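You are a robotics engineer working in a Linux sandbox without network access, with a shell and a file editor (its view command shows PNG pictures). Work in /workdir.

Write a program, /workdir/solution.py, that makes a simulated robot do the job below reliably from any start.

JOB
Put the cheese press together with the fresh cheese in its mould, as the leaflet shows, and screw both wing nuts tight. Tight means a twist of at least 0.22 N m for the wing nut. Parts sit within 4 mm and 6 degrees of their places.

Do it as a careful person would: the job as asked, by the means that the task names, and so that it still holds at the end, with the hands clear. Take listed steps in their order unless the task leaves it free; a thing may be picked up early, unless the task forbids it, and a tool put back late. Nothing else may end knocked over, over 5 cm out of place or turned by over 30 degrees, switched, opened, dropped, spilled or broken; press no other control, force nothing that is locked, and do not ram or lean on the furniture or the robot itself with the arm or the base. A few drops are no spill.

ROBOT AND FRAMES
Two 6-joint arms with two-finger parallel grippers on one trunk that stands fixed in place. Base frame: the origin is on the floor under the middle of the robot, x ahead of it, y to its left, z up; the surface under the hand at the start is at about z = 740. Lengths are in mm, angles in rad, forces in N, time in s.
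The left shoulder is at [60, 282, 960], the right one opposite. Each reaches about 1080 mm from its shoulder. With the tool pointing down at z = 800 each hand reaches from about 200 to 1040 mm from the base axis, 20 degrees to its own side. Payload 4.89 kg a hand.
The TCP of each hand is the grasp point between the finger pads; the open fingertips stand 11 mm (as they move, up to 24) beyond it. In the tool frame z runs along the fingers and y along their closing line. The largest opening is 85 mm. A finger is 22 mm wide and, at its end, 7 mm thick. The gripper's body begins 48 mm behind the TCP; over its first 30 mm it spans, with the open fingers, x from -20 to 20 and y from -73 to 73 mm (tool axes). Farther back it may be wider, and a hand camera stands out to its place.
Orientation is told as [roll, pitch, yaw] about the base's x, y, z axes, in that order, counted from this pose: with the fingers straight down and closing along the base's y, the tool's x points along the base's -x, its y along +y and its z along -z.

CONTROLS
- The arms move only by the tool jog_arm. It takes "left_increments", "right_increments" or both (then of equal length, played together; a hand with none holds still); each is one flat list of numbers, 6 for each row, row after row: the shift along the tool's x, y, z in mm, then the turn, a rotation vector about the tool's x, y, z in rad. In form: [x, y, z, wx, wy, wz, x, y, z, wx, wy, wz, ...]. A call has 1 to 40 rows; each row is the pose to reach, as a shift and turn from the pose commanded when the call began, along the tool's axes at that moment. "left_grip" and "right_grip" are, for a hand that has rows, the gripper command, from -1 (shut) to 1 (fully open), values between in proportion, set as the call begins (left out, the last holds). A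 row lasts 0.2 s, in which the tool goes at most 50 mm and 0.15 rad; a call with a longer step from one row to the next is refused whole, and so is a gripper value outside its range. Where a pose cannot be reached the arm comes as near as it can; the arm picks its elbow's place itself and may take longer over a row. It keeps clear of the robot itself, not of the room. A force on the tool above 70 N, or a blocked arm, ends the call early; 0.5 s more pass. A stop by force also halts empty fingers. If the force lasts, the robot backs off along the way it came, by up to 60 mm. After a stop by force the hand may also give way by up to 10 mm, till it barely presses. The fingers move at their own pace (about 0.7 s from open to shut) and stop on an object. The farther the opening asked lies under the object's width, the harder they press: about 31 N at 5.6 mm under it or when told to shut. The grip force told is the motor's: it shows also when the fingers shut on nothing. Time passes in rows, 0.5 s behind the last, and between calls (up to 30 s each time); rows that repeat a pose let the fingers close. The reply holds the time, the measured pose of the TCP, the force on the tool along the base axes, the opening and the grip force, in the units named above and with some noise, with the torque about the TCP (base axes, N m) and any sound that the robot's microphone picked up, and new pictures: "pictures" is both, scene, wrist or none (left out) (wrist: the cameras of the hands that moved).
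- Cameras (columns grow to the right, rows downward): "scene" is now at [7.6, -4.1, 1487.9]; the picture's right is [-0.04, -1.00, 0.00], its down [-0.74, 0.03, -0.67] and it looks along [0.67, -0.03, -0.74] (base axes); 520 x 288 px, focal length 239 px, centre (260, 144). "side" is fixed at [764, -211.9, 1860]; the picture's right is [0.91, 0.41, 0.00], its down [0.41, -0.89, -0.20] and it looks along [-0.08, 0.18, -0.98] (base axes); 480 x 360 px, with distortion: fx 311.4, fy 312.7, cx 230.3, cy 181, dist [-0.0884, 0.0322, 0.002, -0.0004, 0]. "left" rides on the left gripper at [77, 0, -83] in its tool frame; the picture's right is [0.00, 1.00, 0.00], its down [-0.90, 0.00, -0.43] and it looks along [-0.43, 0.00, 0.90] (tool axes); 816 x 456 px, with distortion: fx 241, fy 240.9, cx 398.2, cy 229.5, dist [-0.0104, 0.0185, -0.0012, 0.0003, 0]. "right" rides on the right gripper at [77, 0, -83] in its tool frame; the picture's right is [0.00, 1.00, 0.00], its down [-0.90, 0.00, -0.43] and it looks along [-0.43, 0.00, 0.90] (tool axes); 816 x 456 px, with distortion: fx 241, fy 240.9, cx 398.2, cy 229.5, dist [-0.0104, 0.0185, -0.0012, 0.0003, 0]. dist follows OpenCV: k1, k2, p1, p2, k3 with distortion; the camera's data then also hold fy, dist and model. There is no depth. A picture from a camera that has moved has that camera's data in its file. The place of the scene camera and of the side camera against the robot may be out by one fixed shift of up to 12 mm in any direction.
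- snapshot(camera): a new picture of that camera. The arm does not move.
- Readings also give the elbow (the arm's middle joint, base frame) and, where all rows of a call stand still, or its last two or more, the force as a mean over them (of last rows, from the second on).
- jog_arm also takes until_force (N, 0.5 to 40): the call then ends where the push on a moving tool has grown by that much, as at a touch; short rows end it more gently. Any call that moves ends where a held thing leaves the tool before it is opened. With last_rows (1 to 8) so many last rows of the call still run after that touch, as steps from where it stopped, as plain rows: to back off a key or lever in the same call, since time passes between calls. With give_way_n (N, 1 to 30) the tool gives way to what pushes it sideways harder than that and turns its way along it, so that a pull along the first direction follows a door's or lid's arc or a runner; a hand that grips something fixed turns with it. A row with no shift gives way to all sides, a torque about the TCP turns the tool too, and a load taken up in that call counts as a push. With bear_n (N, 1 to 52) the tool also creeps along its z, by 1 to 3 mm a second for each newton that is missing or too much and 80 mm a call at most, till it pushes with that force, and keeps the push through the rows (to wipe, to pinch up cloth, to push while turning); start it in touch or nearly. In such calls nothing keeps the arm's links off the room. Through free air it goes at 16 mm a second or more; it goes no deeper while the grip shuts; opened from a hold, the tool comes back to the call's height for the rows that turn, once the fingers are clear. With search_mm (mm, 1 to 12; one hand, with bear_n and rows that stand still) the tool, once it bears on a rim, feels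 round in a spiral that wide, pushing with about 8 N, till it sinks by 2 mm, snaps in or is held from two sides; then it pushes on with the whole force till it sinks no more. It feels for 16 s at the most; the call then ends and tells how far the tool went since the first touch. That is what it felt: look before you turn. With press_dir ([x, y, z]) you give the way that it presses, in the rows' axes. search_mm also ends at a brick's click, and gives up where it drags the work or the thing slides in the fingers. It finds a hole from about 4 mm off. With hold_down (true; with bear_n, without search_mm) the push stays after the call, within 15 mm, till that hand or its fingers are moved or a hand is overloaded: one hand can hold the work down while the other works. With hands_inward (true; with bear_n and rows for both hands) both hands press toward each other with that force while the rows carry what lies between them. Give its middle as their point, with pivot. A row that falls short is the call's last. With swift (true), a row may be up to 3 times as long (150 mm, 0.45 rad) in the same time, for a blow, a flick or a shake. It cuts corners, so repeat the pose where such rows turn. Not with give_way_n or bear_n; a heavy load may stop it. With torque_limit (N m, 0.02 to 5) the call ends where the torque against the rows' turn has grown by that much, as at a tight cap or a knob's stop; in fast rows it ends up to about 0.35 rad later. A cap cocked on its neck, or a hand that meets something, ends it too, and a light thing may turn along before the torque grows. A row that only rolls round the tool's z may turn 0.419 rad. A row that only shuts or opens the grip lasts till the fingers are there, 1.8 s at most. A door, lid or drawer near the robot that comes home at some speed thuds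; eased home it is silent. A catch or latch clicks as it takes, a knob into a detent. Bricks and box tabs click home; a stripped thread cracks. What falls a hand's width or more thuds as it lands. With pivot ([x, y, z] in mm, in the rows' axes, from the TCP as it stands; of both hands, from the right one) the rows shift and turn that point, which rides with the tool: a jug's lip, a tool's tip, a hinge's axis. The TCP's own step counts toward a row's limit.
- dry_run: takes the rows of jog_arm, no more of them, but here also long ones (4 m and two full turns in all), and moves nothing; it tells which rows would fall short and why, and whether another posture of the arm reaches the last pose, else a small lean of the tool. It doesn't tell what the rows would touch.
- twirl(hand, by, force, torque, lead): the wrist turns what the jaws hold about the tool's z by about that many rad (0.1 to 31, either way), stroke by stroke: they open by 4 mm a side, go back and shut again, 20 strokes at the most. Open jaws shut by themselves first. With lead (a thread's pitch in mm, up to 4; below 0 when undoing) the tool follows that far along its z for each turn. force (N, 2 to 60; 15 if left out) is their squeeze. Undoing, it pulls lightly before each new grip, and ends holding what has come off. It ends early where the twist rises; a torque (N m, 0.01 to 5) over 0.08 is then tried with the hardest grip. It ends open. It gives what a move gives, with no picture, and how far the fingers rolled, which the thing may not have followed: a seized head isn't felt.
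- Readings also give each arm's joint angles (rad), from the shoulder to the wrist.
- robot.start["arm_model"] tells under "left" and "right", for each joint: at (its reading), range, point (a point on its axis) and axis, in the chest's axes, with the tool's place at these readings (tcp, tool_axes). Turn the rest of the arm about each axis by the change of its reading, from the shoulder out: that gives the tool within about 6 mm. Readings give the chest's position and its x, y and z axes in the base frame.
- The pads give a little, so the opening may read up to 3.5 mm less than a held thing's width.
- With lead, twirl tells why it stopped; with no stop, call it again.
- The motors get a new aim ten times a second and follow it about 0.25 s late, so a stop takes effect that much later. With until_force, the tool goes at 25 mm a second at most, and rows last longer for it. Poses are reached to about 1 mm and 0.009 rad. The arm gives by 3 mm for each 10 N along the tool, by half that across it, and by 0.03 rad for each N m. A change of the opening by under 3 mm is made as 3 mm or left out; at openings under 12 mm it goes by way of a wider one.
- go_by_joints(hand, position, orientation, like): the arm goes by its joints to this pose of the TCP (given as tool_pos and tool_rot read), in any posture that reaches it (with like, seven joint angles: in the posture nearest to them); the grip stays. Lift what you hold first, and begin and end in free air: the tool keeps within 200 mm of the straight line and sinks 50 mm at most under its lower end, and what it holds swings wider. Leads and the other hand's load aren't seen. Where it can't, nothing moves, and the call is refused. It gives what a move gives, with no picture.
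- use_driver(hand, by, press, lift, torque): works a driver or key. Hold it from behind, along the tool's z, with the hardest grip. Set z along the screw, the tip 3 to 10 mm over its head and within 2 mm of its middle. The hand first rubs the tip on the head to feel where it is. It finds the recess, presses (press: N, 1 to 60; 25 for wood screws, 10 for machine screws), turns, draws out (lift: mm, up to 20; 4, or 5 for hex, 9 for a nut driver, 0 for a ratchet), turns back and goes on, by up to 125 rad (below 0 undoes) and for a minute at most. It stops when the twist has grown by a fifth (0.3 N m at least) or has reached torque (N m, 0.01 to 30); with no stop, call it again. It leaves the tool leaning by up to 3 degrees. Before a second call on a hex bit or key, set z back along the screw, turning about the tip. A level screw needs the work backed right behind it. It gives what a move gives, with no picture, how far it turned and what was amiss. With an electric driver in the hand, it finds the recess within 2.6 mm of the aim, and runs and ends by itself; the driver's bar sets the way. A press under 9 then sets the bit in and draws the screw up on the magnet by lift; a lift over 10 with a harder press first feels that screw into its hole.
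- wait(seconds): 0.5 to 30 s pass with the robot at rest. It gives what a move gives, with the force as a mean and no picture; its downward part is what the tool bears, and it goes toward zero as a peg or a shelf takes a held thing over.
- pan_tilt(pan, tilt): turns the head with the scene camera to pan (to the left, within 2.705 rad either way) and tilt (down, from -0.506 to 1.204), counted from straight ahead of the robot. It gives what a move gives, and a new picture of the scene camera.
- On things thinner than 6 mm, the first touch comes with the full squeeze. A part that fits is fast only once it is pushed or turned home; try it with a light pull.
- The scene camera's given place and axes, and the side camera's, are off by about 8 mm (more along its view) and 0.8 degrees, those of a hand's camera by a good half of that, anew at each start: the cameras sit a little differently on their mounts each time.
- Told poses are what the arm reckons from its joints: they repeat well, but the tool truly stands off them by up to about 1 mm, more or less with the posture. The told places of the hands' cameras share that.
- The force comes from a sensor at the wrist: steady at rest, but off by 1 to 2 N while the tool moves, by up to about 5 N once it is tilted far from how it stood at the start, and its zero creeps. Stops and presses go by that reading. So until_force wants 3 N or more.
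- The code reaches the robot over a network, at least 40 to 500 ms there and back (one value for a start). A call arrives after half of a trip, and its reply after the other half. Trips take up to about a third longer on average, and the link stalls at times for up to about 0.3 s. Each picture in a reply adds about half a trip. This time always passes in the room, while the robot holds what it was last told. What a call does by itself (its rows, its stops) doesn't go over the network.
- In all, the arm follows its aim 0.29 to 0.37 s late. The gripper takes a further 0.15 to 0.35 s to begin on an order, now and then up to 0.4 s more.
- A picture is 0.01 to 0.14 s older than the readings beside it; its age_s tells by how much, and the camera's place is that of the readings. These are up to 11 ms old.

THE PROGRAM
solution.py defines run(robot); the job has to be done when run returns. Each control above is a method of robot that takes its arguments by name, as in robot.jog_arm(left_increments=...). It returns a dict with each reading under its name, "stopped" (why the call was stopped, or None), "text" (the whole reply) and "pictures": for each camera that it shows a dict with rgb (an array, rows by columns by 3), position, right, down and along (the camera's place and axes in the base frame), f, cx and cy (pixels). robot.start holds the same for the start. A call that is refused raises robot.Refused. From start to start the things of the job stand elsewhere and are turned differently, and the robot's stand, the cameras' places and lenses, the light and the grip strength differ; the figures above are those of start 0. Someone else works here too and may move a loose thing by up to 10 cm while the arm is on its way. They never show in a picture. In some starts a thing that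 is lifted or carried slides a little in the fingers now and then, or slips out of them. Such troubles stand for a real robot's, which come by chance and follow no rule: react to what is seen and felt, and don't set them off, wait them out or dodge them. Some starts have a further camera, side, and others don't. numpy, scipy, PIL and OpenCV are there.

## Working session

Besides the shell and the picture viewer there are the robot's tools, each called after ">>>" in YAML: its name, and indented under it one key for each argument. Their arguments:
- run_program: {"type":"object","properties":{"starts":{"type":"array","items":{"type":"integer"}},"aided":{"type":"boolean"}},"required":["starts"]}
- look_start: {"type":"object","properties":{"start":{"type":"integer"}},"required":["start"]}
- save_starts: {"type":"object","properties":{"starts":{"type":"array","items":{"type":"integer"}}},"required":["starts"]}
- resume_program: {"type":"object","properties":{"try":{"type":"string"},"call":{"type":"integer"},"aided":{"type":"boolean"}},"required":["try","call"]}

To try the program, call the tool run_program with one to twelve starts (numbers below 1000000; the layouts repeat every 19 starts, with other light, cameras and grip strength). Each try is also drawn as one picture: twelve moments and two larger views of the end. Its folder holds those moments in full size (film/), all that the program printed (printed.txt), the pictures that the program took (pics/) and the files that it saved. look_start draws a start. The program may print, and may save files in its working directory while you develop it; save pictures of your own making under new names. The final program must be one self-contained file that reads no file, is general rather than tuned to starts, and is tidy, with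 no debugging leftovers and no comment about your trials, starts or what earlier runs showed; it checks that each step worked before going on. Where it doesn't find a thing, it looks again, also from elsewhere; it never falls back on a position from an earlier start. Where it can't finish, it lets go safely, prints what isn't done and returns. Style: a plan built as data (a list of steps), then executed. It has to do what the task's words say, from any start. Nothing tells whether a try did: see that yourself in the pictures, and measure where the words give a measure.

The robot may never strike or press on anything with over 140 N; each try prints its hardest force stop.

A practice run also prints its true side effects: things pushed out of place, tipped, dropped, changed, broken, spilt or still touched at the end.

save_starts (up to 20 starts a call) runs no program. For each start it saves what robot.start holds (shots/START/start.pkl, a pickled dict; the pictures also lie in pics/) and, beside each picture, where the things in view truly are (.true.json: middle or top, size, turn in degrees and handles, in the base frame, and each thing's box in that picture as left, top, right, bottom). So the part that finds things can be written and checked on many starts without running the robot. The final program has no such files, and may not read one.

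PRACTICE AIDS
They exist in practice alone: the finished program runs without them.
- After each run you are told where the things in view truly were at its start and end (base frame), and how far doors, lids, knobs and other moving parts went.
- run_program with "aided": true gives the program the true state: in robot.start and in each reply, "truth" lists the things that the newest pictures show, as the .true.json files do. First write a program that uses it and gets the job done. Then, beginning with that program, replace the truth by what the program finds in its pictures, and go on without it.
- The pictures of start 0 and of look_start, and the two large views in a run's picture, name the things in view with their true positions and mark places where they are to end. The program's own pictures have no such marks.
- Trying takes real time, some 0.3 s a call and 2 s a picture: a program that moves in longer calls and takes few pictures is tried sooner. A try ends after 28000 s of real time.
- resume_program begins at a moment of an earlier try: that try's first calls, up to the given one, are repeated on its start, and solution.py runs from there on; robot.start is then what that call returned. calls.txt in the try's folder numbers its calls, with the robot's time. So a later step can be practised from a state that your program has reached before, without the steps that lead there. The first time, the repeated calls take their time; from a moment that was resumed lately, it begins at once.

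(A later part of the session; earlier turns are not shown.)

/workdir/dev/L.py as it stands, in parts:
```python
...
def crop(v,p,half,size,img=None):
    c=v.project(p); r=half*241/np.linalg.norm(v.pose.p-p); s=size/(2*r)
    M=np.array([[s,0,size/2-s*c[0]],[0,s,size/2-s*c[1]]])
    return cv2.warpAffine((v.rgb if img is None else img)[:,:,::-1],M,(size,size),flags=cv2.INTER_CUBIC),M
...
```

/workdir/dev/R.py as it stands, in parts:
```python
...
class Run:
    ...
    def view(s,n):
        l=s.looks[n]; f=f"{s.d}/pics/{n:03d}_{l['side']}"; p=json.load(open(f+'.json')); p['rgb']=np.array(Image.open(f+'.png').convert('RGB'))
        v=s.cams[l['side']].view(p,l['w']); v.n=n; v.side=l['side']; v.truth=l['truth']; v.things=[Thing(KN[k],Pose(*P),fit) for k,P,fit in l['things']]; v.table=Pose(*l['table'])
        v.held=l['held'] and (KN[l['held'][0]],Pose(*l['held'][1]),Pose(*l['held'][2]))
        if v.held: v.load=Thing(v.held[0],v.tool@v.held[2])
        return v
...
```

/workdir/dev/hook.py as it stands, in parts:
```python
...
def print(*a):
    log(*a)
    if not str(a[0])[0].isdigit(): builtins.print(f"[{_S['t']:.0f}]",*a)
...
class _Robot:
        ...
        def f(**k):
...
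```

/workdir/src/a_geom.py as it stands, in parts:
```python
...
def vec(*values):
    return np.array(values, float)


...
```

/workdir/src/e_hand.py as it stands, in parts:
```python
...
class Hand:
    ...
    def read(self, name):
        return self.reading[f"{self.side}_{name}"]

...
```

```bash
cd /workdir; cat src/g_bench.py src/h_job.py
```

```text
# ---------------------------------------------------------------- looking round and handling parts

INVENTORY = ((BASE, 1), (TRAY, 1), (MOULD, 1), (CHEESE, 1), (BAR, 1), (BOARD, 1), (STRAINER, 1), (FOLLOWER, 1),
             (PUSHER, 1), (NUT, 2), (SPACER, 2), (SPRING, 2), (COLLAR, 2))
SURVEY = ((20, 370, 1060, 0, 0.2), (-40, 230, 1060, 90, 0), (-40, 230, 1060, 0, 0), (-40, 230, 1060, -90, 0),
          (-40, 230, 1060, -160, 0), (-60, 200, 1100, -30, 0.45), (60, 20, 1060, 0, 0.2))  # of the left hand, on the table
STILL_THERE = 0.3  # the least match that confirms a thing where it is expected


class Bench:
    """Both hands, and what they know of the table."""

    def __init__(self, robot):
        self.robot, self.world = robot, World()
        self.hands = left, right = [Hand(robot, side, self.world) for side in HANDS]
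        left.other, right.other = right, left
        self.lost = []  # kinds that have to be found again, each with where it was last

    # looking

    def survey(self):
        """Looks the table over with both hands' cameras and finds all that is on it."""
        world = self.world
        world.table = self.sight_table()
        for hand in self.hands:
            hand.go(vec(*hand.q[:2], max(hand.q[2], 1060), *hand.q[3:]))
        views = []
        for hand in self.hands:
            hand.other.park()
            own = []
            for x, y, z, yaw, tilt in SURVEY:
                places = [world.table((x - pull / 2, (y + pull * np.sign(235 - y)) * hand.outward, 0)) for pull in (0, 40, 80, 120)]
                stances = np.array([(*place[:2], z, rad(yaw) * hand.outward, tilt) for place in places])
                for q in stances[hand.clearance(stances) > 12][:1]:
                    hand.travel(q)
                    own.append(hand.look())
            hand.camera.balance(own, world.table)
            hand.camera.calibrate(own)
            views += own
        world.table = fit_table(views, world.table)
        world.things.append(find_leaflet(views, world.table)[0])
        for kind, count in INVENTORY:
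            found = detect(kind, views, world, count)
            if kind is BASE:
                found = found or [self.hunt(BASE, world.table.p)]
                found = [Thing(part, found[0].pose, fitted=True) for part in (BASE, SHAFTS, ROD_ENDS)]
                world.surveyed = True
            world.things += found
            self.lost += [(kind, world.table.p, False)] * (count - len(found)) * (kind is not BOARD)

    def sight_table(self):
        views = [View(picture) for picture in self.robot.start["pictures"].values()]
        for pan in (0.0, 0.5, -0.5, 0.0):
            table = find_table(views)
            if table:
                return table
            views.append(View(self.robot.pan_tilt(pan=pan, tilt=0.8)["pictures"]["scene"]))
        raise Trouble("the table is not in view")

    def look_round(self, point, count=3):
        """Views of a spot on the table from several sides, by the hand that gets there best."""
        stances = np.array([(*(point + heading(yaw) * ahead)[:2], TABLE_Z + height, yaw, 0) for yaw in np.arange(12) * PI / 6
                            for ahead in (-10, -100) for height in (170, 240, 320)])
        clear = [hand.clearance(stances, FULL_OPENING) > 12 for hand in self.hands]
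        hand, usable = max(zip(self.hands, clear), key=lambda pair: pair[1].sum() + 8 * (pair[0].q[2] < 1120))
        hand.other.park()
        eyes = stances[:, :3] + tool_axes(*stances[:, 3:].T) @ hand.camera.mount.p
        views = []
        while len(views) < count and usable.any():
            apart = np.min([np.linalg.norm(eyes - view.pose.p, axis=1) for view in views] + [np.full(len(eyes), 130.0)], 0)
            merit = apart - 0.5 * np.linalg.norm(eyes - point, axis=1) - 4 * np.abs(wrap(stances[:, 3] - hand.q[3]))
            best = np.where(usable, merit, -np.inf).argmax()
            usable[best] = False
            hand.travel(stances[best], TABLE_Z + 150)
            if hand.opening < FULL_OPENING:
                hand.set_opening(FULL_OPENING)
            views.append(hand.look())
        return views

    def hunt(self, kind, near, tipped=False):
        """Looks for a thing round where it was last, and from there on over the whole table."""
        spots = [self.world.table((x, y, 0)) for x, y in ((-120, -400), (-120, -200), (-110, 0), (-110, 200), (-110, 400),
                                                          (110, 20), (110, 210), (110, 400))]
        for spot in [vec(*near[:2], TABLE_Z), *sorted(spots, key=lambda spot: np.linalg.norm(spot - near))]:
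            views = self.look_round(spot)
            known = World(self.world.table, [thing for thing in self.world.things if not (thing.fitted and kind is BASE)])
            for thing in detect(kind, views, known, tipped=tipped, near=spot) if views else ():
                return thing
        raise Trouble(f"the {kind.name} is nowhere to be seen")

    def find_lost(self):
        world = self.world
        while self.lost:
            thing = self.hunt(*self.lost[0])
            if thing.kind is BASE:
                base = world.the(BASE)
                world.place(base, flat_pose(*thing.pose.p, base.pose.yaw + wrap(thing.pose.yaw - base.pose.yaw, PI)))
            else:
                world.things.append(thing)
            del self.lost[0]

    def lose(self, thing, why, tipped=False):
        if thing.kind is not BASE:
            self.world.things = self.world.besides(thing)
        self.lost.append((thing.kind, thing.centre, tipped))
        raise Trouble(f"the {thing.kind.name} {why}")

    def beside(self, hand, hover, bearings, count):
        """Up to `count` stances to look from, a little over and to the side of `hover`, with a clear way to it."""
        load = hand.thing and (hand.thing, hand.hold)
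        needed = min(8, hand.clearance(hover, load=load)[0] - 1)
        places = [hover + vec(*heading(hover[3] + rad(bearing))[:2] * 65, 22, 0, 0) for bearing in bearings]
        places = [q for q in places if hand.clearance(np.linspace(q, hover, 8), load=load).min() > needed]
        return places[:count] or [hover]

    def approach(self, hand, hover, bearings=(0, 60, -60, 100, -100, 180), count=1):
        """Brings the hand to `hover`; returns views from beside it and from there."""
        first, *more = self.beside(hand, hover, bearings, count)
        hand.travel(first)
        views = [hand.look()]
        for q in (*more, hover):
            hand.go(hand.near(q), rest=1, step=20)
            views.append(hand.look())
        return views

    def refit(self, thing, views, reach=5.0):
        """Fits a known thing to new views. Returns it as seen, and its match in each view that can show it."""
        others = self.world.besides(thing, *self.world.every(ROD_ENDS))
        seen, _ = settle(thing, views, others, reach)
        return seen, [quality for quality in (match(seen, [view], others) for view in views) if quality is not None]

    def locate_press(self, views):
        base = self.world.the(BASE)
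        seen, qualities = self.refit(base, views)
        if max(qualities, default=0) > STILL_THERE:
            self.world.place(base, seen.pose)

    # handling

    def grip(self, thing, move):
        """Looks at the thing closely and closes the fingers on it."""
        hand, kind, grip = move.hand, thing.kind, move.grip
        hand.other.park()
        top = max(thing.pose(solid.corners)[:, 2].max() for solid in kind.solids)
        rise = top + 30 - tool_pose(move.pick)(UP * fingertip(grip.width))[2]
        hand.set_opening(grip.width + grip.spare)
        seen, qualities = self.refit(thing, self.approach(hand, raised(move.pick, rise)))
        if min(qualities, default=0) < STILL_THERE:
            self.lose(thing, "is no longer where it was seen", lies(thing.pose))
        self.world.place(thing, seen.pose)
        picks = [hand.near(stance_of(pose @ move.tool)) for pose in alike(kind, thing.pose)]
        pick = min(picks, key=lambda q: abs(q[3] - hand.q[3]))
        if np.abs((pick - hand.near(move.pick)) * (1, 1, 1, 40, 40)).max() > 12:
            raise Trouble(f"the {kind.name} lies otherwise than it seemed")
        hand.go(raised(pick, rise - 12), rest=1)
        if hand.move(pick, step=5, rest=1, until_force=6):
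            self.lose(thing, "is not free to be gripped", lies(thing.pose))
        hand.set_opening(max(0, grip.width - grip.squeeze))
        if not grip.width - grip.give < hand.width < grip.width + 3:
            self.lose(thing, f"was not between the fingers ({hand.width:.0f} mm)", True)

    def take(self, thing, move):
        hand, kind = move.hand, thing.kind
        self.grip(thing, move)
        hold = hand.measured.inv @ thing.pose
        hand.gripped = hand.hold = hold.moved(vec(0, move.tool.inv(kind.middle)[1] - hold(kind.middle)[1], 0))
        hand.thing, hand.grip, self.world.things = thing, move.grip, self.world.besides(thing)
        hand.go(raised(hand.q, 4), raised(hand.q, kind.height + 15 if thing.fitted else 30), step=9)
        thing.fitted = False

    def lower(self, hand, q, entry, touch=True):
        """Feels the held part down to the stance q; it may meet a rim `entry` mm higher. Returns how far it fell short."""
        heights = np.r_[np.arange(entry + 3, entry - 4, -1.2), np.arange(entry - 4, 4, -4.0), np.arange(4, -4, -1.2)]
        heights = np.unique(np.r_[heights, 0])[::-1]
        heights = heights[(heights < hand.q[2] - q[2]) & ((heights >= 0) | touch)]
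        if len(heights):
            hand.move(*(raised(q, height) for height in heights), until_force=4)
        return hand.measured.p[2] - q[2]

    def let_go(self, hand, rise):
        thing = hand.thing
        thing.pose = hand.measured @ hand.hold
        hand.thing = None
        self.world.things.append(thing)
        hand.set_opening(hand.grip.width + hand.grip.slack)
        hand.go(raised(hand.q, 10), raised(hand.q, rise), step=15, rest=1)

    def set_down(self, hand, goal, planned):
        """Puts the held part on a free spot of the table."""
        thing = hand.thing
        hand.travel(raised(planned, 30))
        hand.look()
        q = hand.near(stance_for(goal, thing.kind, hand.hold, planned))
        hand.go(raised(q, 10), rest=1, step=10)
        self.lower(hand, q, 7)
        self.let_go(hand, thing.kind.height + 25)
        if not lies(goal):
            thing.pose = flat_pose(*thing.pose.p[:2], goal.p[2], thing.pose.yaw)

    def put_aside(self, hand):
        """Finds a free spot for whatever the hand holds, as it holds it."""
        thing, grip = hand.thing, hand.grip
        thing.pose = hand.measured @ hand.hold
        for spot in free_spots([hand], thing):
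            goals = [flat_pose(*spot, yaw) @ thing.kind.resting(pitch) for pitch in (0, PI / 2, -PI / 2) for yaw in np.arange(12) * PI / 6]
            tools = [goal @ hand.hold.inv for goal in goals]
            stances = np.array([stance_of(tool) for tool in tools])
            merit = merits(hand, stances, grip.width + grip.slack, ()) - 100 * np.abs([tool.R[2, 1] for tool in tools])
            merit[:12] += 20
            if merit.max() > -50:
                return self.set_down(hand, goals[merit.argmax()], stances[merit.argmax()])
        raise Trouble(f"no room to put the {thing.kind.name} down")

    def back_off(self, dropped):
        """Brings the hands, empty, into free air after a step went wrong."""
        for hand in self.hands:
            if hand.thing and dropped:
                self.lost.append((hand.thing.kind, (hand.measured @ hand.hold).p, True))
                hand.thing = None
            if not hand.thing and hand.opening < hand.width - 0.5:
                hand.set_opening(hand.width + 12)
            if hand.q[2] < TABLE_Z + 310:
                load = hand.thing and (hand.thing, hand.hold)
                ups = np.array([raised(hand.q, rise) for rise in range(30, 200, 15)])
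                hand.go(ups[(hand.clearance(ups, load=load) > 15).argmax()], step=12)
            if hand.thing:
                self.put_aside(hand)


# ---------------------------------------------------------------- the steps of the job

@dataclass(frozen=True)
class Step:
    text: str
    action: callable
    kind: Kind = None    # the part,
    guide: Kind = None   # what it is lined up with,
    height: float = 0.0  # and how far over that one's underside its seat is
    entry: float = 0.0   # how far over its seat the part may first touch something
    rod: float = 0.0     # how far along the base the seat is
    fall: float = 0.0    # how far over its seat the fingers have to let it go

    def seat(self, world):
        guide = world.the(self.guide).pose
        return flat_pose(*guide((self.rod, 0, self.height)), guide.yaw)

    def goal(self, world):
        return self.seat(world).moved(UP * self.fall)

    @property
    def hover(self):
        """How far over its goal the part waits while the hand takes aim."""
        return self.entry - self.fall + 24


def draw_near(bench, step):
    """Slides the base a little, if no hand could turn a nut on one of its rods where it stands."""
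    world, base = bench.world, bench.world.the(BASE)
    grip, tool = next(ways_to_grip(NUT, False))
    press = [thing for thing in world.things if thing.fitted]
    balls = BASE.balls()

    def workable(pose):
        overs = [np.array([stance_of(nut @ tool) for nut in alike(NUT, Pose(pose((rod, 0, ROD_TOP))), True)]) for rod in RODS]
        return all(any(np.isfinite(merits(hand, over, grip.width + grip.spare, press, 7.0, 40.0, PI)).any() for hand in bench.hands)
                   for over in overs)

    if workable(base.pose):
        return
    for distance, bearing in itertools.product((20, 32, 44), np.arange(24) * PI / 12):
        goal = base.pose.moved(distance * heading(bearing))
        if gaps(goal(balls[:, :3]), balls[:, 3], world.blocks(press, table=False)).min() < 4 or not workable(goal):
            continue
        move = best_move(bench.hands, base, base.pose, 7.0)
        if move and move.hand.clearance(move.pick + np.r_[goal.p - base.pose.p, 0, 0], move.grip.width, press, table=False)[0] > 7:
            hand = move.hand
            bench.grip(base, move)
            before = hand.measured.p
            hand.move(hand.q + np.r_[distance * heading(bearing)[:2], 0, 0, 0], step=3, rest=1, until_force=25)
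            world.place(base, base.pose.moved((hand.measured.p - before) * (1, 1, 0)))
            hand.set_opening(move.grip.width + move.grip.slack)
            hand.go(raised(hand.q, 45), step=15, rest=1)
            bench.locate_press([hand.look()])
            if workable(base.pose):
                return
            break
    raise Trouble("a rod is out of reach")


def fetch(bench, step, **demands):
    """Gets a part into a hand that can bring it to its seat, by way of free spots where that is needed."""
    world = bench.world
    for _ in range(4):
        goal = step.goal(world)
        loose = [thing for thing in world.every(step.kind) if not thing.fitted]
        thing = min(loose, key=lambda thing: np.linalg.norm(thing.centre - goal.p) - 1000 * (not lies(thing.pose)))
        moves = (plan_move(bench.hands, thing, goal, needed, headroom=step.hover + 6, **demands) for needed in (7.0, 2.0))
        move = next(filter(None, moves), None)
        if not move:
            raise Trouble(f"neither hand can bring the {step.kind.name} to its place")
        bench.take(thing, move)
        if move.goal is goal:
            return move
        bench.set_down(move.hand, move.goal, move.place)
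    raise Trouble(f"the {step.kind.name} won't stand where it can be taken")


def line_up(bench, step, move):
    """Looks at the seat and at the held part, and brings the part just over where it enters. Returns the stance to reach."""
    hand, world = move.hand, bench.world
    views = bench.approach(hand, raised(move.place, step.hover), (80, -80, 40, -40, 0, 130, -130), 2)
    bench.locate_press(views)
    guide = world.the(step.guide)
    seen, qualities = bench.refit(guide, views, 3.0)
    if max(qualities, default=0) < STILL_THERE / 2:
        raise Trouble(f"can't make out the {guide.kind.name}")
    guide.pose = seen.pose
    q = hand.near(stance_for(step.goal(world), step.kind, hand.hold, move.place))
    for height in (8, 4):
        hand.go(raised(q, step.entry - step.fall + height), rest=2, step=10)
    return q


def insert(bench, step, move):
    """Lowers the held part into its seat, feeling round for the way in if it meets a rim."""
    hand, entry = move.hand, step.entry - step.fall
    for _ in range(3):
        q = line_up(bench, step, move)
        short = bench.lower(hand, q, entry, touch=not step.fall)
        if short > 3 and step.kind is not CHEESE:
            hand.jog([hand.aim] * 2, bear_n=5, search_mm=3.5, press_dir=[float(v) for v in -hand.aim.R[2]])
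            short = bench.lower(hand, vec(*hand.q[:2], *q[2:]), entry, touch=not step.fall)
        if short < 3:
            return
        hand.go(raised(hand.q, entry - short + 20), step=8)
    raise Trouble(f"the {step.kind.name} won't go into its seat")


def confirm(bench, step, hand, thing):
    """Sees to it that the part is in its seat."""
    world = bench.world
    hand.set_opening(FULL_OPENING)
    views = [hand.look()]
    hand.go(*bench.beside(hand, hand.q, (0, 50, -50, 100, -100, 180), 1), rest=1)
    views.append(hand.look())
    bench.locate_press(views)
    thing.pose = flat_pose(*thing.pose.p[:2], step.seat(world).p[2], thing.pose.yaw)
    seen, qualities = bench.refit(thing, views, 4.0)
    if max(qualities, default=0) < STILL_THERE / 2:
        bench.lose(thing, "is not to be seen in its seat", True)
    thing.pose, thing.fitted = seen.pose, True


def fit_part(bench, step):
    move = fetch(bench, step)
    hand, thing = move.hand, move.hand.thing
    insert(bench, step, move)
    bench.let_go(hand, max(step.hover, step.kind.height - move.grip.level + 25))
    confirm(bench, step, hand, thing)


def start_nut(bench, step):
    raise Trouble("not written")


def tighten(bench, step):
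    raise Trouble("not written")


PLAN = [
    Step("see that the base stands within reach", draw_near),
    Step("set the whey tray between the pins of the base", fit_part, TRAY, BASE, 31, 10),
    Step("set the strainer into the tray", fit_part, STRAINER, TRAY, 4, 16),
    Step("stand the mould in the strainer", fit_part, MOULD, STRAINER, 5, 13),
    Step("put the cheese into the mould", fit_part, CHEESE, MOULD, 0, 64, fall=40),
    Step("lay the follower on the cheese", fit_part, FOLLOWER, MOULD, 42, 22),
    Step("set the pusher block over the follower's knob", fit_part, PUSHER, FOLLOWER, 10, 24),
    Step("slide the bar down both rods", fit_part, BAR, ROD_ENDS, 138, 99),
    *(Step("slide a spacer onto a rod", fit_part, SPACER, ROD_ENDS, 156, 81, rod, fall=18) for rod in RODS),
    *(Step("slide a spring onto a rod", fit_part, SPRING, ROD_ENDS, 170, 67, rod) for rod in RODS),
    *(Step("slide a collar onto a rod", fit_part, COLLAR, ROD_ENDS, 208, 29, rod) for rod in RODS),
    *(Step("screw a wing nut down a rod", start_nut, NUT, ROD_ENDS, ROD_TOP - 1, 1, rod) for rod in RODS),
    Step("tighten both wing nuts", tighten),
]


def carry_out(bench, step, tries=6):
    """Does a step, and tries again after what went wrong has been put right. Returns whether it is done."""
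    trouble = None
    for attempt in range(tries + 1):
        try:
            if trouble:
                bench.back_off(isinstance(trouble, Dropped))
            if attempt < tries:
                bench.find_lost()
                step.action(bench, step)
                return True
        except (Trouble, bench.robot.Refused) as new:
            print(f"  trouble: {new}")
            trouble = new
    return False


def run(robot):
    bench = Bench(robot)
    bench.survey()
    for number, step in enumerate(PLAN):
        print(f"{number + 1}. {step.text}")
        if not carry_out(bench, step):
            print("Not done: " + "; ".join(left.text for left in PLAN[number:]) + ".")
            break
    else:
        print("The press is put together and both wing nuts are tight.")
    for hand in sorted(bench.hands, key=lambda hand: hand.q[2]):
        hand.park()
```

```bash
cd /workdir; cat dev/hook.py dev/x1.py dev/L.py dev/R.py dev/s1.py dev/mk.sh; ls runs/021_start38 runs/021_start38/pics | head -60; head -30 runs/021_start38/calls.txt | cut -c1-150
```

```text
# ======== development only
import pickle, builtins, traceback, time as _time
np.set_printoptions(precision=1,suppress=True,linewidth=200)
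_S=dict(t=0,truth=[],n=0,looks=[],bench=None)
def log(*a): open("log.txt","a").write(f"[{_S['t']:.0f}|{_S['n']}] "+" ".join(map(str,a))+"\n")
def print(*a):
    log(*a)
    if not str(a[0])[0].isdigit(): builtins.print(f"[{_S['t']:.0f}]",*a)
_NAMES={'cheese press base':BASE,'whey tray':TRAY,'mould strainer':STRAINER,'cheese mould':MOULD,'fresh cheese':CHEESE,'press follower':FOLLOWER,'pusher block':PUSHER,'press bar':BAR,'spring spacer':SPACER,'press spring':SPRING,'brass collar':COLLAR,'wing nut':NUT}
def _err(t):
    k=BASE if t.kind is ROD_ENDS else t.kind
    c=[x for x in _S['truth'] if _NAMES.get(x['name']) is k]
    if not c: return ''
    x=min(c,key=lambda x:np.linalg.norm(t.centre-x['centre'])); e=t.centre-x['centre']
    if k is BASE: e[2]=t.pose.p[2]-740
    return f"err {e} tilt {math.degrees(t.pose.lean):.1f}/{x['tilt']}"+(f" dyaw {math.degrees(wrap(t.pose.yaw-rad(x['yaw']),PI/2)):.1f}" if k.symmetry else '')
class _Robot:
    def __init__(s,r): s.r=r; s.start=r.start; s.Refused=r.Refused
    def __getattr__(s,name):
        def f(**k):
            r=getattr(s.r,name)(**k); _S['n']+=1; _S['t']=r.get('time_s',_S['t'])
            if r.get('truth') and r.get('pictures'): _S['truth']=r['truth']
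            if name!='snapshot':
                side='left' if 'left_increments' in k or k.get('hand')=='left' else 'right'; F=vec(*r[side+'_force'])
                odd=[l for l in r['text'].split('\n') if 'joints allow' not in l and not l.startswith(('left_','right_','time_s','chest','head','stopped'))]
                if r['stopped'] and 'as much as was asked' not in r['stopped'] or name!='jog_arm' or np.linalg.norm(F)>9 or odd or {'bear_n','torque_limit'}&set(k):
                    log('   >',name,{a:b for a,b in k.items() if 'incr' not in a and a!='press_dir'},'pos',vec(*r[side+'_tool_pos']),'F',F,'T',[round(x,3) for x in r[side+'_torque']],'w',r[side+'_gripper_width'],r['stopped'] or '',' '.join(odd)[:300])
            return r
        return f
def _wrap(owner,name,after):
    g=globals(); old=getattr(owner,name) if owner else g[name]
    def new(*a,**k):
        r=old(*a,**k); after(r,*a,**k); return r
    setattr(owner,name,new) if owner else g.__setitem__(name,new)
def _P(p): return None if p is None else (p.p,p.R)
def _after_look(v,h):
    _S['looks'].append(dict(n=_S['n'],side=h.side,w=h.width,truth=_S['truth'],table=_P(h.world.table),things=[(t.kind.name,_P(t.pose),t.fitted) for t in h.world.things],held=h.thing and (h.thing.kind.name,_P(h.gripped),_P(h.hold))))
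    if h.thing:
        m=h.thing.kind.middle; l=v.load; v.load=None; q=match(l,[v]); v.load=l
        log('  held',h.thing.kind.name,'shift',h.hold(m)-h.gripped(m),'turn',np.degrees(rotvec(h.hold.R@h.gripped.R.T)),f'q {q or 0:.2f}',_err(l),'w',h.width)
_wrap(Hand,'look',_after_look)
_wrap(Bench,'refit',lambda r,b,t,*a:log('  refit',t.kind.name,'shift',r[0].centre-t.centre,'q',[round(float(x),2) for x in r[1]],_err(r[0])))
_wrap(Bench,'lower',lambda r,b,h,q,*a,**k:log(f'  lower short {r:.1f} F',vec(*h.read('force')),'off',h.measured.p-q[:3],'stop' if h.reading['stopped'] else ''))
_wrap(Bench,'grip',lambda r,b,t,m:log('  gripped',t.kind.name,m.hand.side,'w',m.hand.width,'f',m.hand.read('grip_force'),'at',m.hand.q,'place',m.place,f'merit {m.merit:.0f}'))
_wrap(Bench,'hunt',lambda r,b,*a:log('  hunted',r.kind.name,r.centre,_err(r)))
_wrap(Bench,'survey',lambda r,b:(_S.update(bench=b),log('surveyed',b.world.table.p,[k.name for k,*_ in b.lost],[(h.camera.correction.p,h.camera.gains) for h in b.hands])))
def _after_confirm(r,b,step,h,t):
    B=b.world.the(BASE).pose; log('  seated',t.kind.name,'in base frame',B.inv(t.pose.p)-(step.rod,0,0),f'yaw {math.degrees(wrap(t.pose.yaw-B.yaw,PI/2)):.1f}' if t.kind.symmetry else '')
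_wrap(None,'confirm',_after_confirm)
_run=run
def run(robot):
    t0=_time.time()
    try: _run(_Robot(robot))
    except Exception: builtins.print(traceback.format_exc()); log(traceback.format_exc())
    b=_S['bench']; log('real',round(_time.time()-t0),'cpu',round(_time.process_time()))
    pickle.dump(dict(looks=_S['looks'],cams=b and {h.side:(_P(h.camera.mount),_P(h.camera.correction),h.camera.gains) for h in b.hands}),open('looks.pkl','wb'))

def _roll(hand,by,sink=0.0,**k):
    n=max(1,math.ceil(abs(by)/(0.4 if not k else 0.2))); a=hand.aim
    poses=[a@Pose(UP*sink*i/n,turn(UP*by*i/n)) for i in range(1,n+1)]
    rows=[[0,0,sink*i/n,0,0,by*i/n] for i in range(1,n+1)]+[[0,0,sink,0,0,by]]
    hand.reading=hand.robot.jog_arm(**{hand.side+'_increments':[float(v) for r in rows for v in r]},**k)
    hand.aim=hand.measured if hand.reading['stopped'] or 'bear_n' in k else poses[-1]; hand.q=wound(hand.side,stance_of(hand.aim))
    return hand.reading['stopped']
def _state(hand,tag):
    r=hand.robot.snapshot(camera=hand.side)
    log(tag,'j7',hand.read('joint angles')[-1] if hand.side+'_joint angles' in hand.reading else [k for k in hand.reading if 'joint' in k],'tcp',hand.measured.p,'F',vec(*hand.read('force')),'T',hand.read('torque'),'w',hand.width,[(t['name'][-4:],t['centre'],t['yaw'],t['tilt']) for t in r.get('truth',[]) if t['name'] in('wing nut','cheese press base','brass collar','press bar') and t['centre'][2]>800])
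def start_nut(bench,step):
    move=fetch(bench,step,sweep=PI); hand=move.hand; thing=hand.thing
    q=line_up(bench,step,move); bench.lower(hand,q,step.entry); _state(hand,'on tip')
    _roll(hand,3.1,bear_n=4); _state(hand,'rolled')
    z=hand.q[2]; st=hand.move(raised(hand.q,3),step=.7,until_force=3); _state(hand,f'pull {st} {hand.measured.p[2]-z:.1f}')
    hand.go(vec(*hand.q[:2],z,*hand.q[3:])); hand.thing=None
    if step.rod<0:
        for i in range(7):
            hand.reading=hand.robot.twirl(hand=hand.side,by=31,lead=1.25,torque=0.06); hand.aim=hand.measured; hand.q=wound(hand.side,stance_of(hand.aim)); _state(hand,'twirled')
            if 'twist' in hand.reading['text'] and i>1: break
    else:
        for i in range(80):
            hand.set_opening(52); _roll(hand,-PI); hand.set_opening(38); w=hand.width; F=vec(*hand.read('force'))
            st=_roll(hand,PI,.625,torque_limit=0.3); log('stroke',i,w,F)
            if i%6==0 or st: _state(hand,'stroke')
            if st: break
    hand.set_opening(56); hand.go(raised(hand.q,30)); thing.pose=step.seat(bench.world).moved(-UP*21); thing.fitted=True; bench.world.things.append(thing)
def tighten(bench,step): pass
PLAN=[replace(s,action=globals()[s.action.__name__]) for s in PLAN]
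"""load the program's sources and the collected data"""
import sys,glob,pickle,time; sys.path.insert(0,'/workdir/dev')
for _f in sorted(glob.glob('/workdir/src/[a-z]_*.py')): exec(compile(open(_f).read(),_f,'exec'))
from mont import mont
np.set_printoptions(precision=2,suppress=True,linewidth=170)
NAMES={'cheese press base':BASE,'whey tray':TRAY,'mould strainer':STRAINER,'cheese mould':MOULD,'fresh cheese':CHEESE,'press follower':FOLLOWER,'pusher block':PUSHER,'press bar':BAR,'spring spacer':SPACER,'press spring':SPRING,'brass collar':COLLAR,'wing nut':NUT}
SETS={int(f.split('start')[1].split('/')[0]):f for f in sorted(glob.glob('/workdir/runs/0[12][09]_start*/data.pkl'))}
def told_tool(st,h): return Pose(vec(*st[h+'_tool_pos']),Rotation.from_euler('xyz',st[h+'_tool_rot']).as_matrix()@TOOL_DOWN)
def load(n,cal=True):
    D=pickle.load(open(SETS[n],'rb')); st=D['start']
    cams={h:HandCamera(st['pictures'][h],told_tool(st,h)) for h in HANDS}
    V=[]
    for s in D['shots']:
        v=cams[s['side']].view(s['pic'],s['w']); v.tag=s['tag']; v.side=s['side']; v.truth=s['truth']; v.q=s['q']; V.append(v)
    if cal:
        C=pickle.load(open('/workdir/dev/cals.pkl','rb'))
        T=find_table([View(p) for p in st['pictures'].values()]); st['table']=T
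        for h in HANDS: cams[h].correction=Pose(*C[n,h]); cams[h].balance([v for v in V if v.side==h and v.tag=='survey'],T)
    return st,cams,V
def tpose(t):
    k=NAMES[t['name']]; P=flat_pose(*t['centre'][:2],t['foot_top_z'][0] if k is CHEESE else 740,rad(t['yaw']))
    if k is NUT and t['tilt']>45: R=P.R@turn((PI/2,0,0)); P=Pose(vec(*t['centre'])-R@k.middle,R)
    if k is NUT: P=P@flat_pose(0,0,0,PI/2)
    return k,P
def crop(v,p,half,size,img=None):
    c=v.project(p); r=half*241/np.linalg.norm(v.pose.p-p); s=size/(2*r)
    M=np.array([[s,0,size/2-s*c[0]],[0,s,size/2-s*c[1]]])
    return cv2.warpAffine((v.rgb if img is None else img)[:,:,::-1],M,(size,size),flags=cv2.INTER_CUBIC),M
def own(v):
    c=[t for t in v.truth if NAMES[t['name']].name==v.tag]
    return min(c,key=lambda t:np.linalg.norm(vec(*t['centre'])[:2]-v.q[:2])) if c else None
def overlay(v,t,size=200,half=None,others=()):
    im,M=crop(v,t.centre,half or t.kind.radius*1.2+12,size); o=Outline(t,v,others)
    for p,a,r in zip(o.pixels,o.across,o.rim):
        q=M@np.r_[p,1]; cv2.circle(im,(int(q[0]*8),int(q[1]*8)),6,(0,255,0) if r else (255,0,255),-1,cv2.LINE_AA,3)
    return im
def things_of(v): return [Thing(*tpose(t)) for t in v.truth]
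from L import *
import json
from PIL import Image
KN={k.name:k for k in list(NAMES.values())+[BOARD,LEAFLET,SHAFTS,ROD_ENDS]}
class Run:
    def __init__(s,name):
        s.d=glob.glob(f'/workdir/runs/{name}')[0]; D=pickle.load(open(s.d+'/looks.pkl','rb')); s.looks={l['n']:l for l in D['looks']}; s.cams={}
        for h,(m,c,g) in D['cams'].items():
            cam=HandCamera.__new__(HandCamera); cam.mount=Pose(*m); cam.correction=Pose(*c); cam.gains=g; s.cams[h]=cam
        s.files=sorted(glob.glob(s.d+'/pics/*.png'))
    def view(s,n):
        l=s.looks[n]; f=f"{s.d}/pics/{n:03d}_{l['side']}"; p=json.load(open(f+'.json')); p['rgb']=np.array(Image.open(f+'.png').convert('RGB'))
        v=s.cams[l['side']].view(p,l['w']); v.n=n; v.side=l['side']; v.truth=l['truth']; v.things=[Thing(KN[k],Pose(*P),fit) for k,P,fit in l['things']]; v.table=Pose(*l['table'])
        v.held=l['held'] and (KN[l['held'][0]],Pose(*l['held'][1]),Pose(*l['held'][2]))
        if v.held: v.load=Thing(v.held[0],v.tool@v.held[2])
        return v
def draw(v,things,scale=1.5,box=None):
    im=v.rgb[:,:,::-1]; x0,y0,x1,y1=box or (0,0,816,456); im=cv2.resize(im[y0:y1,x0:x1],None,fx=scale,fy=scale,interpolation=cv2.INTER_CUBIC); load=v.load
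    for t in things:
        v.load=None if t is load else load
        o=Outline(t,v,[x for x in v.things if x.kind is not t.kind and x.kind is not ROD_ENDS] if t is not load else (),4)
        for p,r in zip(o.pixels,o.rim):
            q=(p-(x0,y0)+.5)*scale-.5; cv2.circle(im,(int(q[0]*8),int(q[1]*8)),8,(0,255,0) if r else (255,0,255),-1,cv2.LINE_AA,3)
    v.load=load; cv2.putText(im,str(v.n),(4,16),0,.55,(0,255,255),1); return im
from R import *
r=Run('021_start38'); print(list(r.looks)[:30], r.files[4:8])
ims=[]
for n in (35,37):
    v=r.view(n); t=[Thing(*tpose(x)) for x in v.truth if x['name']=='whey tray']; ims.append(draw(v,t,1,(100,0,716,456)))
for n in (43,45):
    v=r.view(n); ims.append(draw(v,[v.load],1,(100,0,716,456)))
cv2.imwrite('/workdir/v/a.png',np.vstack([np.hstack(ims[:2]),np.hstack(ims[2:])]))
#!/bin/bash
cd /workdir; cat src/[a-z]_*.py "$@" > solution.py; python -m py_compile solution.py
runs/021_start38:
calls.txt
film
film.png
log.txt
looks.pkl
pics
printed.txt
solution.py

runs/021_start38/pics:
000_left.json
000_left.png
000_right.json
000_right.png
000_scene.json
000_scene.png
000_side.json
000_side.png
006_left.json
006_left.png
009_left.json
009_left.png
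011_left.json
011_left.png
014_left.json
014_left.png
016_left.json
016_left.png
019_left.json
019_left.png
021_left.json
021_left.png
025_right.json
025_right.png
028_right.json
028_right.png
030_right.json
030_right.png
033_right.json
033_right.png
035_right.json
035_right.png
038_right.json
038_right.png
040_right.json
040_right.png
045_right.json
045_right.png
047_right.json
047_right.png
055_right.json
055_right.png
057_right.json
057_right.png
068_right.json
068_right.png
071_right.json
071_right.png
076_left.json
1 1.6 s jog_arm
2 2.7 s jog_arm
3 6.0 s jog_arm
4 8.4 s jog_arm
5 8.5 s snapshot
6 12.0 s jog_arm
7 12.0 s snapshot
8 15.3 s jog_arm
9 15.3 s snapshot
10 18.6 s jog_arm
11 18.7 s snapshot
12 21.6 s jog_arm
13 21.6 s snapshot
14 26.3 s jog_arm
15 26.4 s snapshot
16 29.1 s jog_arm
17 29.1 s snapshot
18 34.5 s jog_arm
19 37.6 s jog_arm
20 37.6 s snapshot
21 41.1 s jog_arm
22 41.2 s snapshot
23 44.5 s jog_arm
24 44.5 s snapshot
25 47.8 s jog_arm
26 47.9 s snapshot
27 50.8 s jog_arm
28 50.8 s snapshot
29 55.5 s jog_arm
30 55.6 s snapshot
```

```bash
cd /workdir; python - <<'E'
import re
s=open('dev/R.py').read()
s=s.replace("s.files=sorted(glob.glob(s.d+'/pics/*.png'))","s.files=sorted((f[:-4] for f in glob.glob(s.d+'/pics/*.png') if not f.split('/')[-1].startswith('000_')),key=lambda f:int(f.split('/')[-1].split('_')[0])); s.file=dict(zip(s.looks,s.files)); s.nl=len(s.looks)")
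s=s.replace("""f=f"{s.d}/pics/{n:03d}_{l['side']}"; ""","f=s.file[n]; ")
open('dev/R.py','w').write(s)
E
cd dev; python -c "
from R import *
for n in ('021_start38','021_start40','021_start48'):
    r=Run(n); print(len(r.looks),len(r.files),list(r.file.items())[-1])
"; python s1.py; cut -c1-190 ../runs/021_start38/log.txt | grep -v '   > jog' | head -50
```

```text
175 175 (461, '/workdir/runs/021_start38/pics/513_right')
80 80 (354, '/workdir/runs/021_start40/pics/400_left')
186 186 (471, '/workdir/runs/021_start48/pics/523_right')
[5, 7, 9, 11, 13, 15, 17, 20, 22, 24, 26, 28, 30, 32, 35, 37, 43, 45, 54, 56, 60, 62, 68, 70, 77, 79, 82, 84, 90, 92] ['/workdir/runs/021_start38/pics/016_left', '/workdir/runs/021_start38/pics/019_left', '/workdir/runs/021_start38/pics/021_left', '/workdir/runs/021_start38/pics/025_right']
[58|32] surveyed [658.5 -14.5 741.1] [] [(array([-4. ,  5. ,  2.1]), array([1. , 0.9, 1. ])), (array([-0.3, -0.5, -5.8]), array([1.2, 1.1, 1.2]))]
[58|32] 1. see that the base stands within reach
[58|32] 2. set the whey tray between the pins of the base
[84|37]   refit whey tray shift [-2.  -1.4  0.8] q [1.2, 0.87] err [-2.4 -0.8  2.6] tilt 0.0/0 dyaw 0.3
[88|40]   gripped whey tray right w 2.8 f 32.8 at [455.8 222.  775.7   1.9   0. ] place [600.5  28.7 805.2   1.5   0. ] merit 2
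[95|43]   held whey tray shift [-4.3  0.7  2. ] turn [0.  0.6 0.2] q 0.83 err [-1.1  3.5  1.3] tilt 0.3/1 dyaw 0.1 w 2.8
[97|45]   held whey tray shift [-4.4  0.7  2.1] turn [-0.1  0.9  0.2] q 0.88 err [-1.1  3.2  1.3] tilt 0.6/1 dyaw -0.5 w 2.8
[97|45]   refit press base shift [-0.1 -0.2  0.5] q [0.79, 0.98] err [-1.1  0.4  1.5] tilt 0.0/0 dyaw -0.2
[97|45]   refit press base shift [-0.  0.  0.] q [0.79, 0.98] err [-1.2  0.4  1.5] tilt 0.0/0 dyaw -0.2
[102|48]   lower short 6.5 F [ 0.6  0.2 -0.5] off [0.1 0.3 6.5] stop
[120|50]   lower short -0.2 F [ 0.3 -0.6  1.3] off [ 0.1  0.4 -0.2] stop
[126|56]   refit press base shift [ 2.3 -0.4  0.1] q [0.87, 0.66] err [-0.9  0.   1.7] tilt 0.0/0 dyaw -0.4
[126|56]   refit whey tray shift [-1.3 -5.2  0.7] q [0.85, 0.82] err [-1.2 -1.1  2.4] tilt 0.0/0 dyaw 0.4
[126|56]   seated whey tray in base frame [-1.2  1.3 31.7] yaw 0.8
[126|56] 3. set the strainer into the tray
[138|62]   refit strainer shift [ 0.9  0.6 -0.1] q [1.16, 1.09] err [-0.1  0.6  1. ] tilt 0.0/0
[142|65]   gripped strainer left w 77.3 f 34.3 at [556.9 424.6 763.   -0.8   0. ] place [655.8  24.9 799.4  -0.8   0. ] merit 3
[150|68]   held strainer shift [-0.3  0.7  0.2] turn [ 0.1  0.3 -0. ] q 0.97 err [-0.2  1.3  0.7] tilt 0.1/0 w 77.3
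[152|70]   held strainer shift [-0.4  0.7  0.2] turn [0.  0.2 0. ] q 0.90 err [0.4 0.6 1.5] tilt 0.6/1 w 77.3
[152|70]   refit press base shift [ 0.7  0.4 -1.4] q [0.74, 0.99] err [-0.2  0.4  0.3] tilt 0.0/0 dyaw -0.4
[152|70]   refit whey tray shift [ 0.3  1.8 -1. ] q [0.82, 1.08] err [-0.2  1.1 -0. ] tilt 0.0/0 dyaw 0.4
[159|73]   lower short 0.9 F [0.  0.1 0.7] off [ 0.4 -0.1  0.9] stop
[164|79]   refit press base shift [ 0.   0.1 -0. ] q [0.93, 0.94] err [-0.1  0.5  0.3] tilt 0.0/0 dyaw -0.4
[164|79]   refit strainer shift [-0.6  0.3  0.9] q [1.06, 1.06] err [0.4 1.3 0.9] tilt 0.0/0
[164|79]   seated strainer in base frame [ 0.7  1.5 35.6] 
[164|79] 4. stand the mould in the strainer
[172|84]   refit mould shift [1.1 0.5 0.3] q [1.18, 1.19] err [-0.6  1.   0.8] tilt 0.0/0
[177|87]   gripped mould left w 68.0 f 33.0 at [778.4 425.  801.5  -0.8   0. ] place [656.4  27.3 841.7  -0.8   0. ] merit 3
[184|90]   held mould shift [0.1 0.8 0. ] turn [-0. -0.  0.] q 0.87 err [0.3 0.7 1. ] tilt 0.2/0 w 68.0
[187|92]   held mould shift [ 0.1  0.8 -0. ] turn [-0.1 -0.2  0. ] q 0.97 err [0.3 0.6 0.8] tilt 0.3/0 w 68.0
[188|94]   held mould shift [ 0.1  0.8 -0. ] turn [-0. -0.  0.] q 0.96 err [0.2 1.2 1.3] tilt 0.5/1 w 68.0
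[188|94]   refit press base shift [-0.2 -0.2  0.2] q [0.98, 0.79, 0.99] err [-0.3  0.3  0.5] tilt 0.0/0 dyaw -0.4
[188|94]   refit strainer shift [ 0.1  0.1 -0.2] q [1.08, 0.98, 0.7] err [0.3 1.2 0.8] tilt 0.0/0
[195|97]   lower short 0.5 F [-0.2 -0.1  0.5] off [0.5 0.2 0.5] stop
[201|103]   refit press base shift [-0.2 -0.1 -0.3] q [0.97, 0.98] err [-0.5  0.2  0.2] tilt 0.0/0 dyaw -0.3
[201|103]   refit mould shift [-0.3 -0.7 -0. ] q [1.11, 0.98] err [0.5 0.9 0.5] tilt 0.0/0
[201|103]   seated mould in base frame [ 0.7  1.  40.3] 
[201|103] 5. put the cheese into the mould
[208|108]   refit cheese shift [ 0.8 -0.4 -0.6] q [1.05, 1.06] err [-0.  -0.3 -0.2] tilt 19.7/18
[213|111]   gripped cheese left w 56.3 f 1.7 at [633.4 227.  793.3  -1.7   0.1] place [658.1  28.6 867.8  -2.4  -0.2] merit -2
[221|114]   held cheese shift [-0.9  0.9 -0.3] turn [-0.5 -0.4  0.1] q 0.96 err [ 0.2  0.4 -0.2] tilt 1.0/2 w 56.3
[223|116]   held cheese shift [-0.9  1.  -0.3] turn [-0.1 -0.4  0. ] q 0.84 err [ 0.4 -0.9  0.8] tilt 1.1/3 w 56.3
[225|118]   held cheese shift [-0.9  1.  -0.3] turn [-0.2 -0.5  0. ] q 0.88 err [-0.1 -0.2  0.4] tilt 1.1/2 w 56.3
[225|118]   refit press base shift [-0.3  0.1  0.4] q [0.63, 0.89, 0.95] err [-0.8  0.3  0.5] tilt 0.0/0 dyaw -0.4
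[225|118]   refit mould shift [0.3 0.  0.2] q [0.94, 1.0, 0.91] err [0.5 1.  1.1] tilt 0.0/0
[231|121]   lower short -0.0 F [ 0.4  0.9 -1.4] off [-0.  -0.2 -0. ] 
[237|127]   refit press base shift [0.1 0.1 0.1] q [0.92, 0.97] err [-0.7  0.4  0.7] tilt 0.0/0 dyaw -0.3
[237|127]   refit cheese shift [0. 0. 0.] q [] err [ 0.5 -1.3  1.2] tilt 0.0/0
[237|127]   trouble: the cheese is not to be seen in its seat
[392|193]   trouble: the cheese is nowhere to be seen
```

View /workdir/v/a.png

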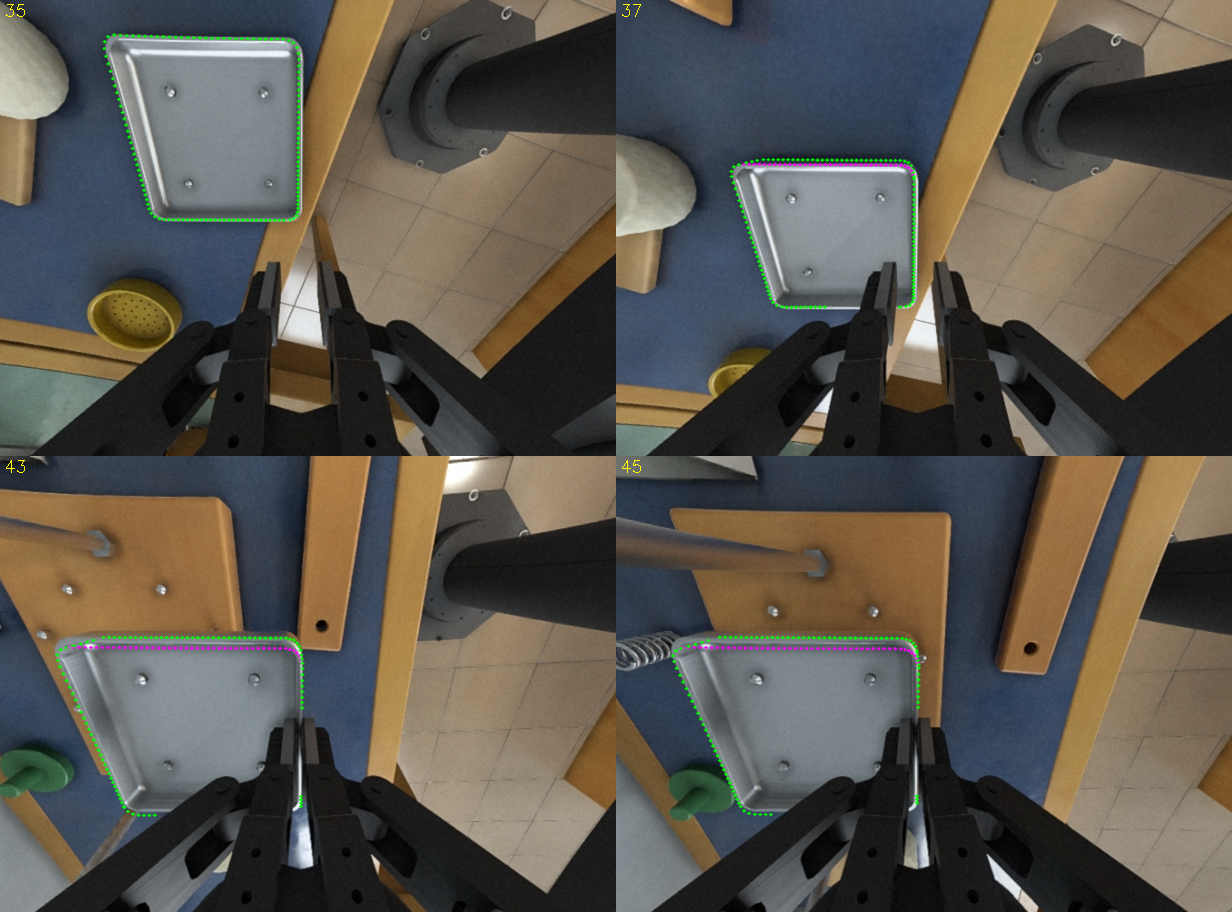

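```bash
cd /workdir/dev; cat > s2.py <<'E'
from R import *
r=Run('021_start38')
ims=[]
for n,box in ((37,(205,140,425,320)),(45,(140,150,440,375)),(54,None),(56,None)):
    v=r.view(n); t=[x for x in v.truth if x['name']=='whey tray'][0]; print(t)
    im,M=crop(v,vec(*t['centre']),95,600); ims.append(im)
cv2.imwrite('/workdir/v/a.png',np.vstack([np.hstack(ims[:2]),np.hstack(ims[2:])]))
E
python s2.py
```

```text
{'name': 'whey tray', 'centre': [510.0, 240.0, 750.0], 'size': [111.0, 111.0, 20.0], 'yaw': 108.0, 'tilt': 0, 'foot_top_z': [740.0, 760.0]}
{'name': 'whey tray', 'centre': [654.0, 27.0, 813.0], 'size': [111.0, 111.0, 20.0], 'yaw': 88.0, 'tilt': 1, 'foot_top_z': [802.0, 824.0]}
{'name': 'whey tray', 'centre': [657.0, 26.0, 781.0], 'size': [111.0, 111.0, 20.0], 'yaw': 88.0, 'tilt': 0, 'foot_top_z': [771.0, 791.0]}
{'name': 'whey tray', 'centre': [657.0, 26.0, 781.0], 'size': [111.0, 111.0, 20.0], 'yaw': 88.0, 'tilt': 0, 'foot_top_z': [771.0, 791.0]}
```

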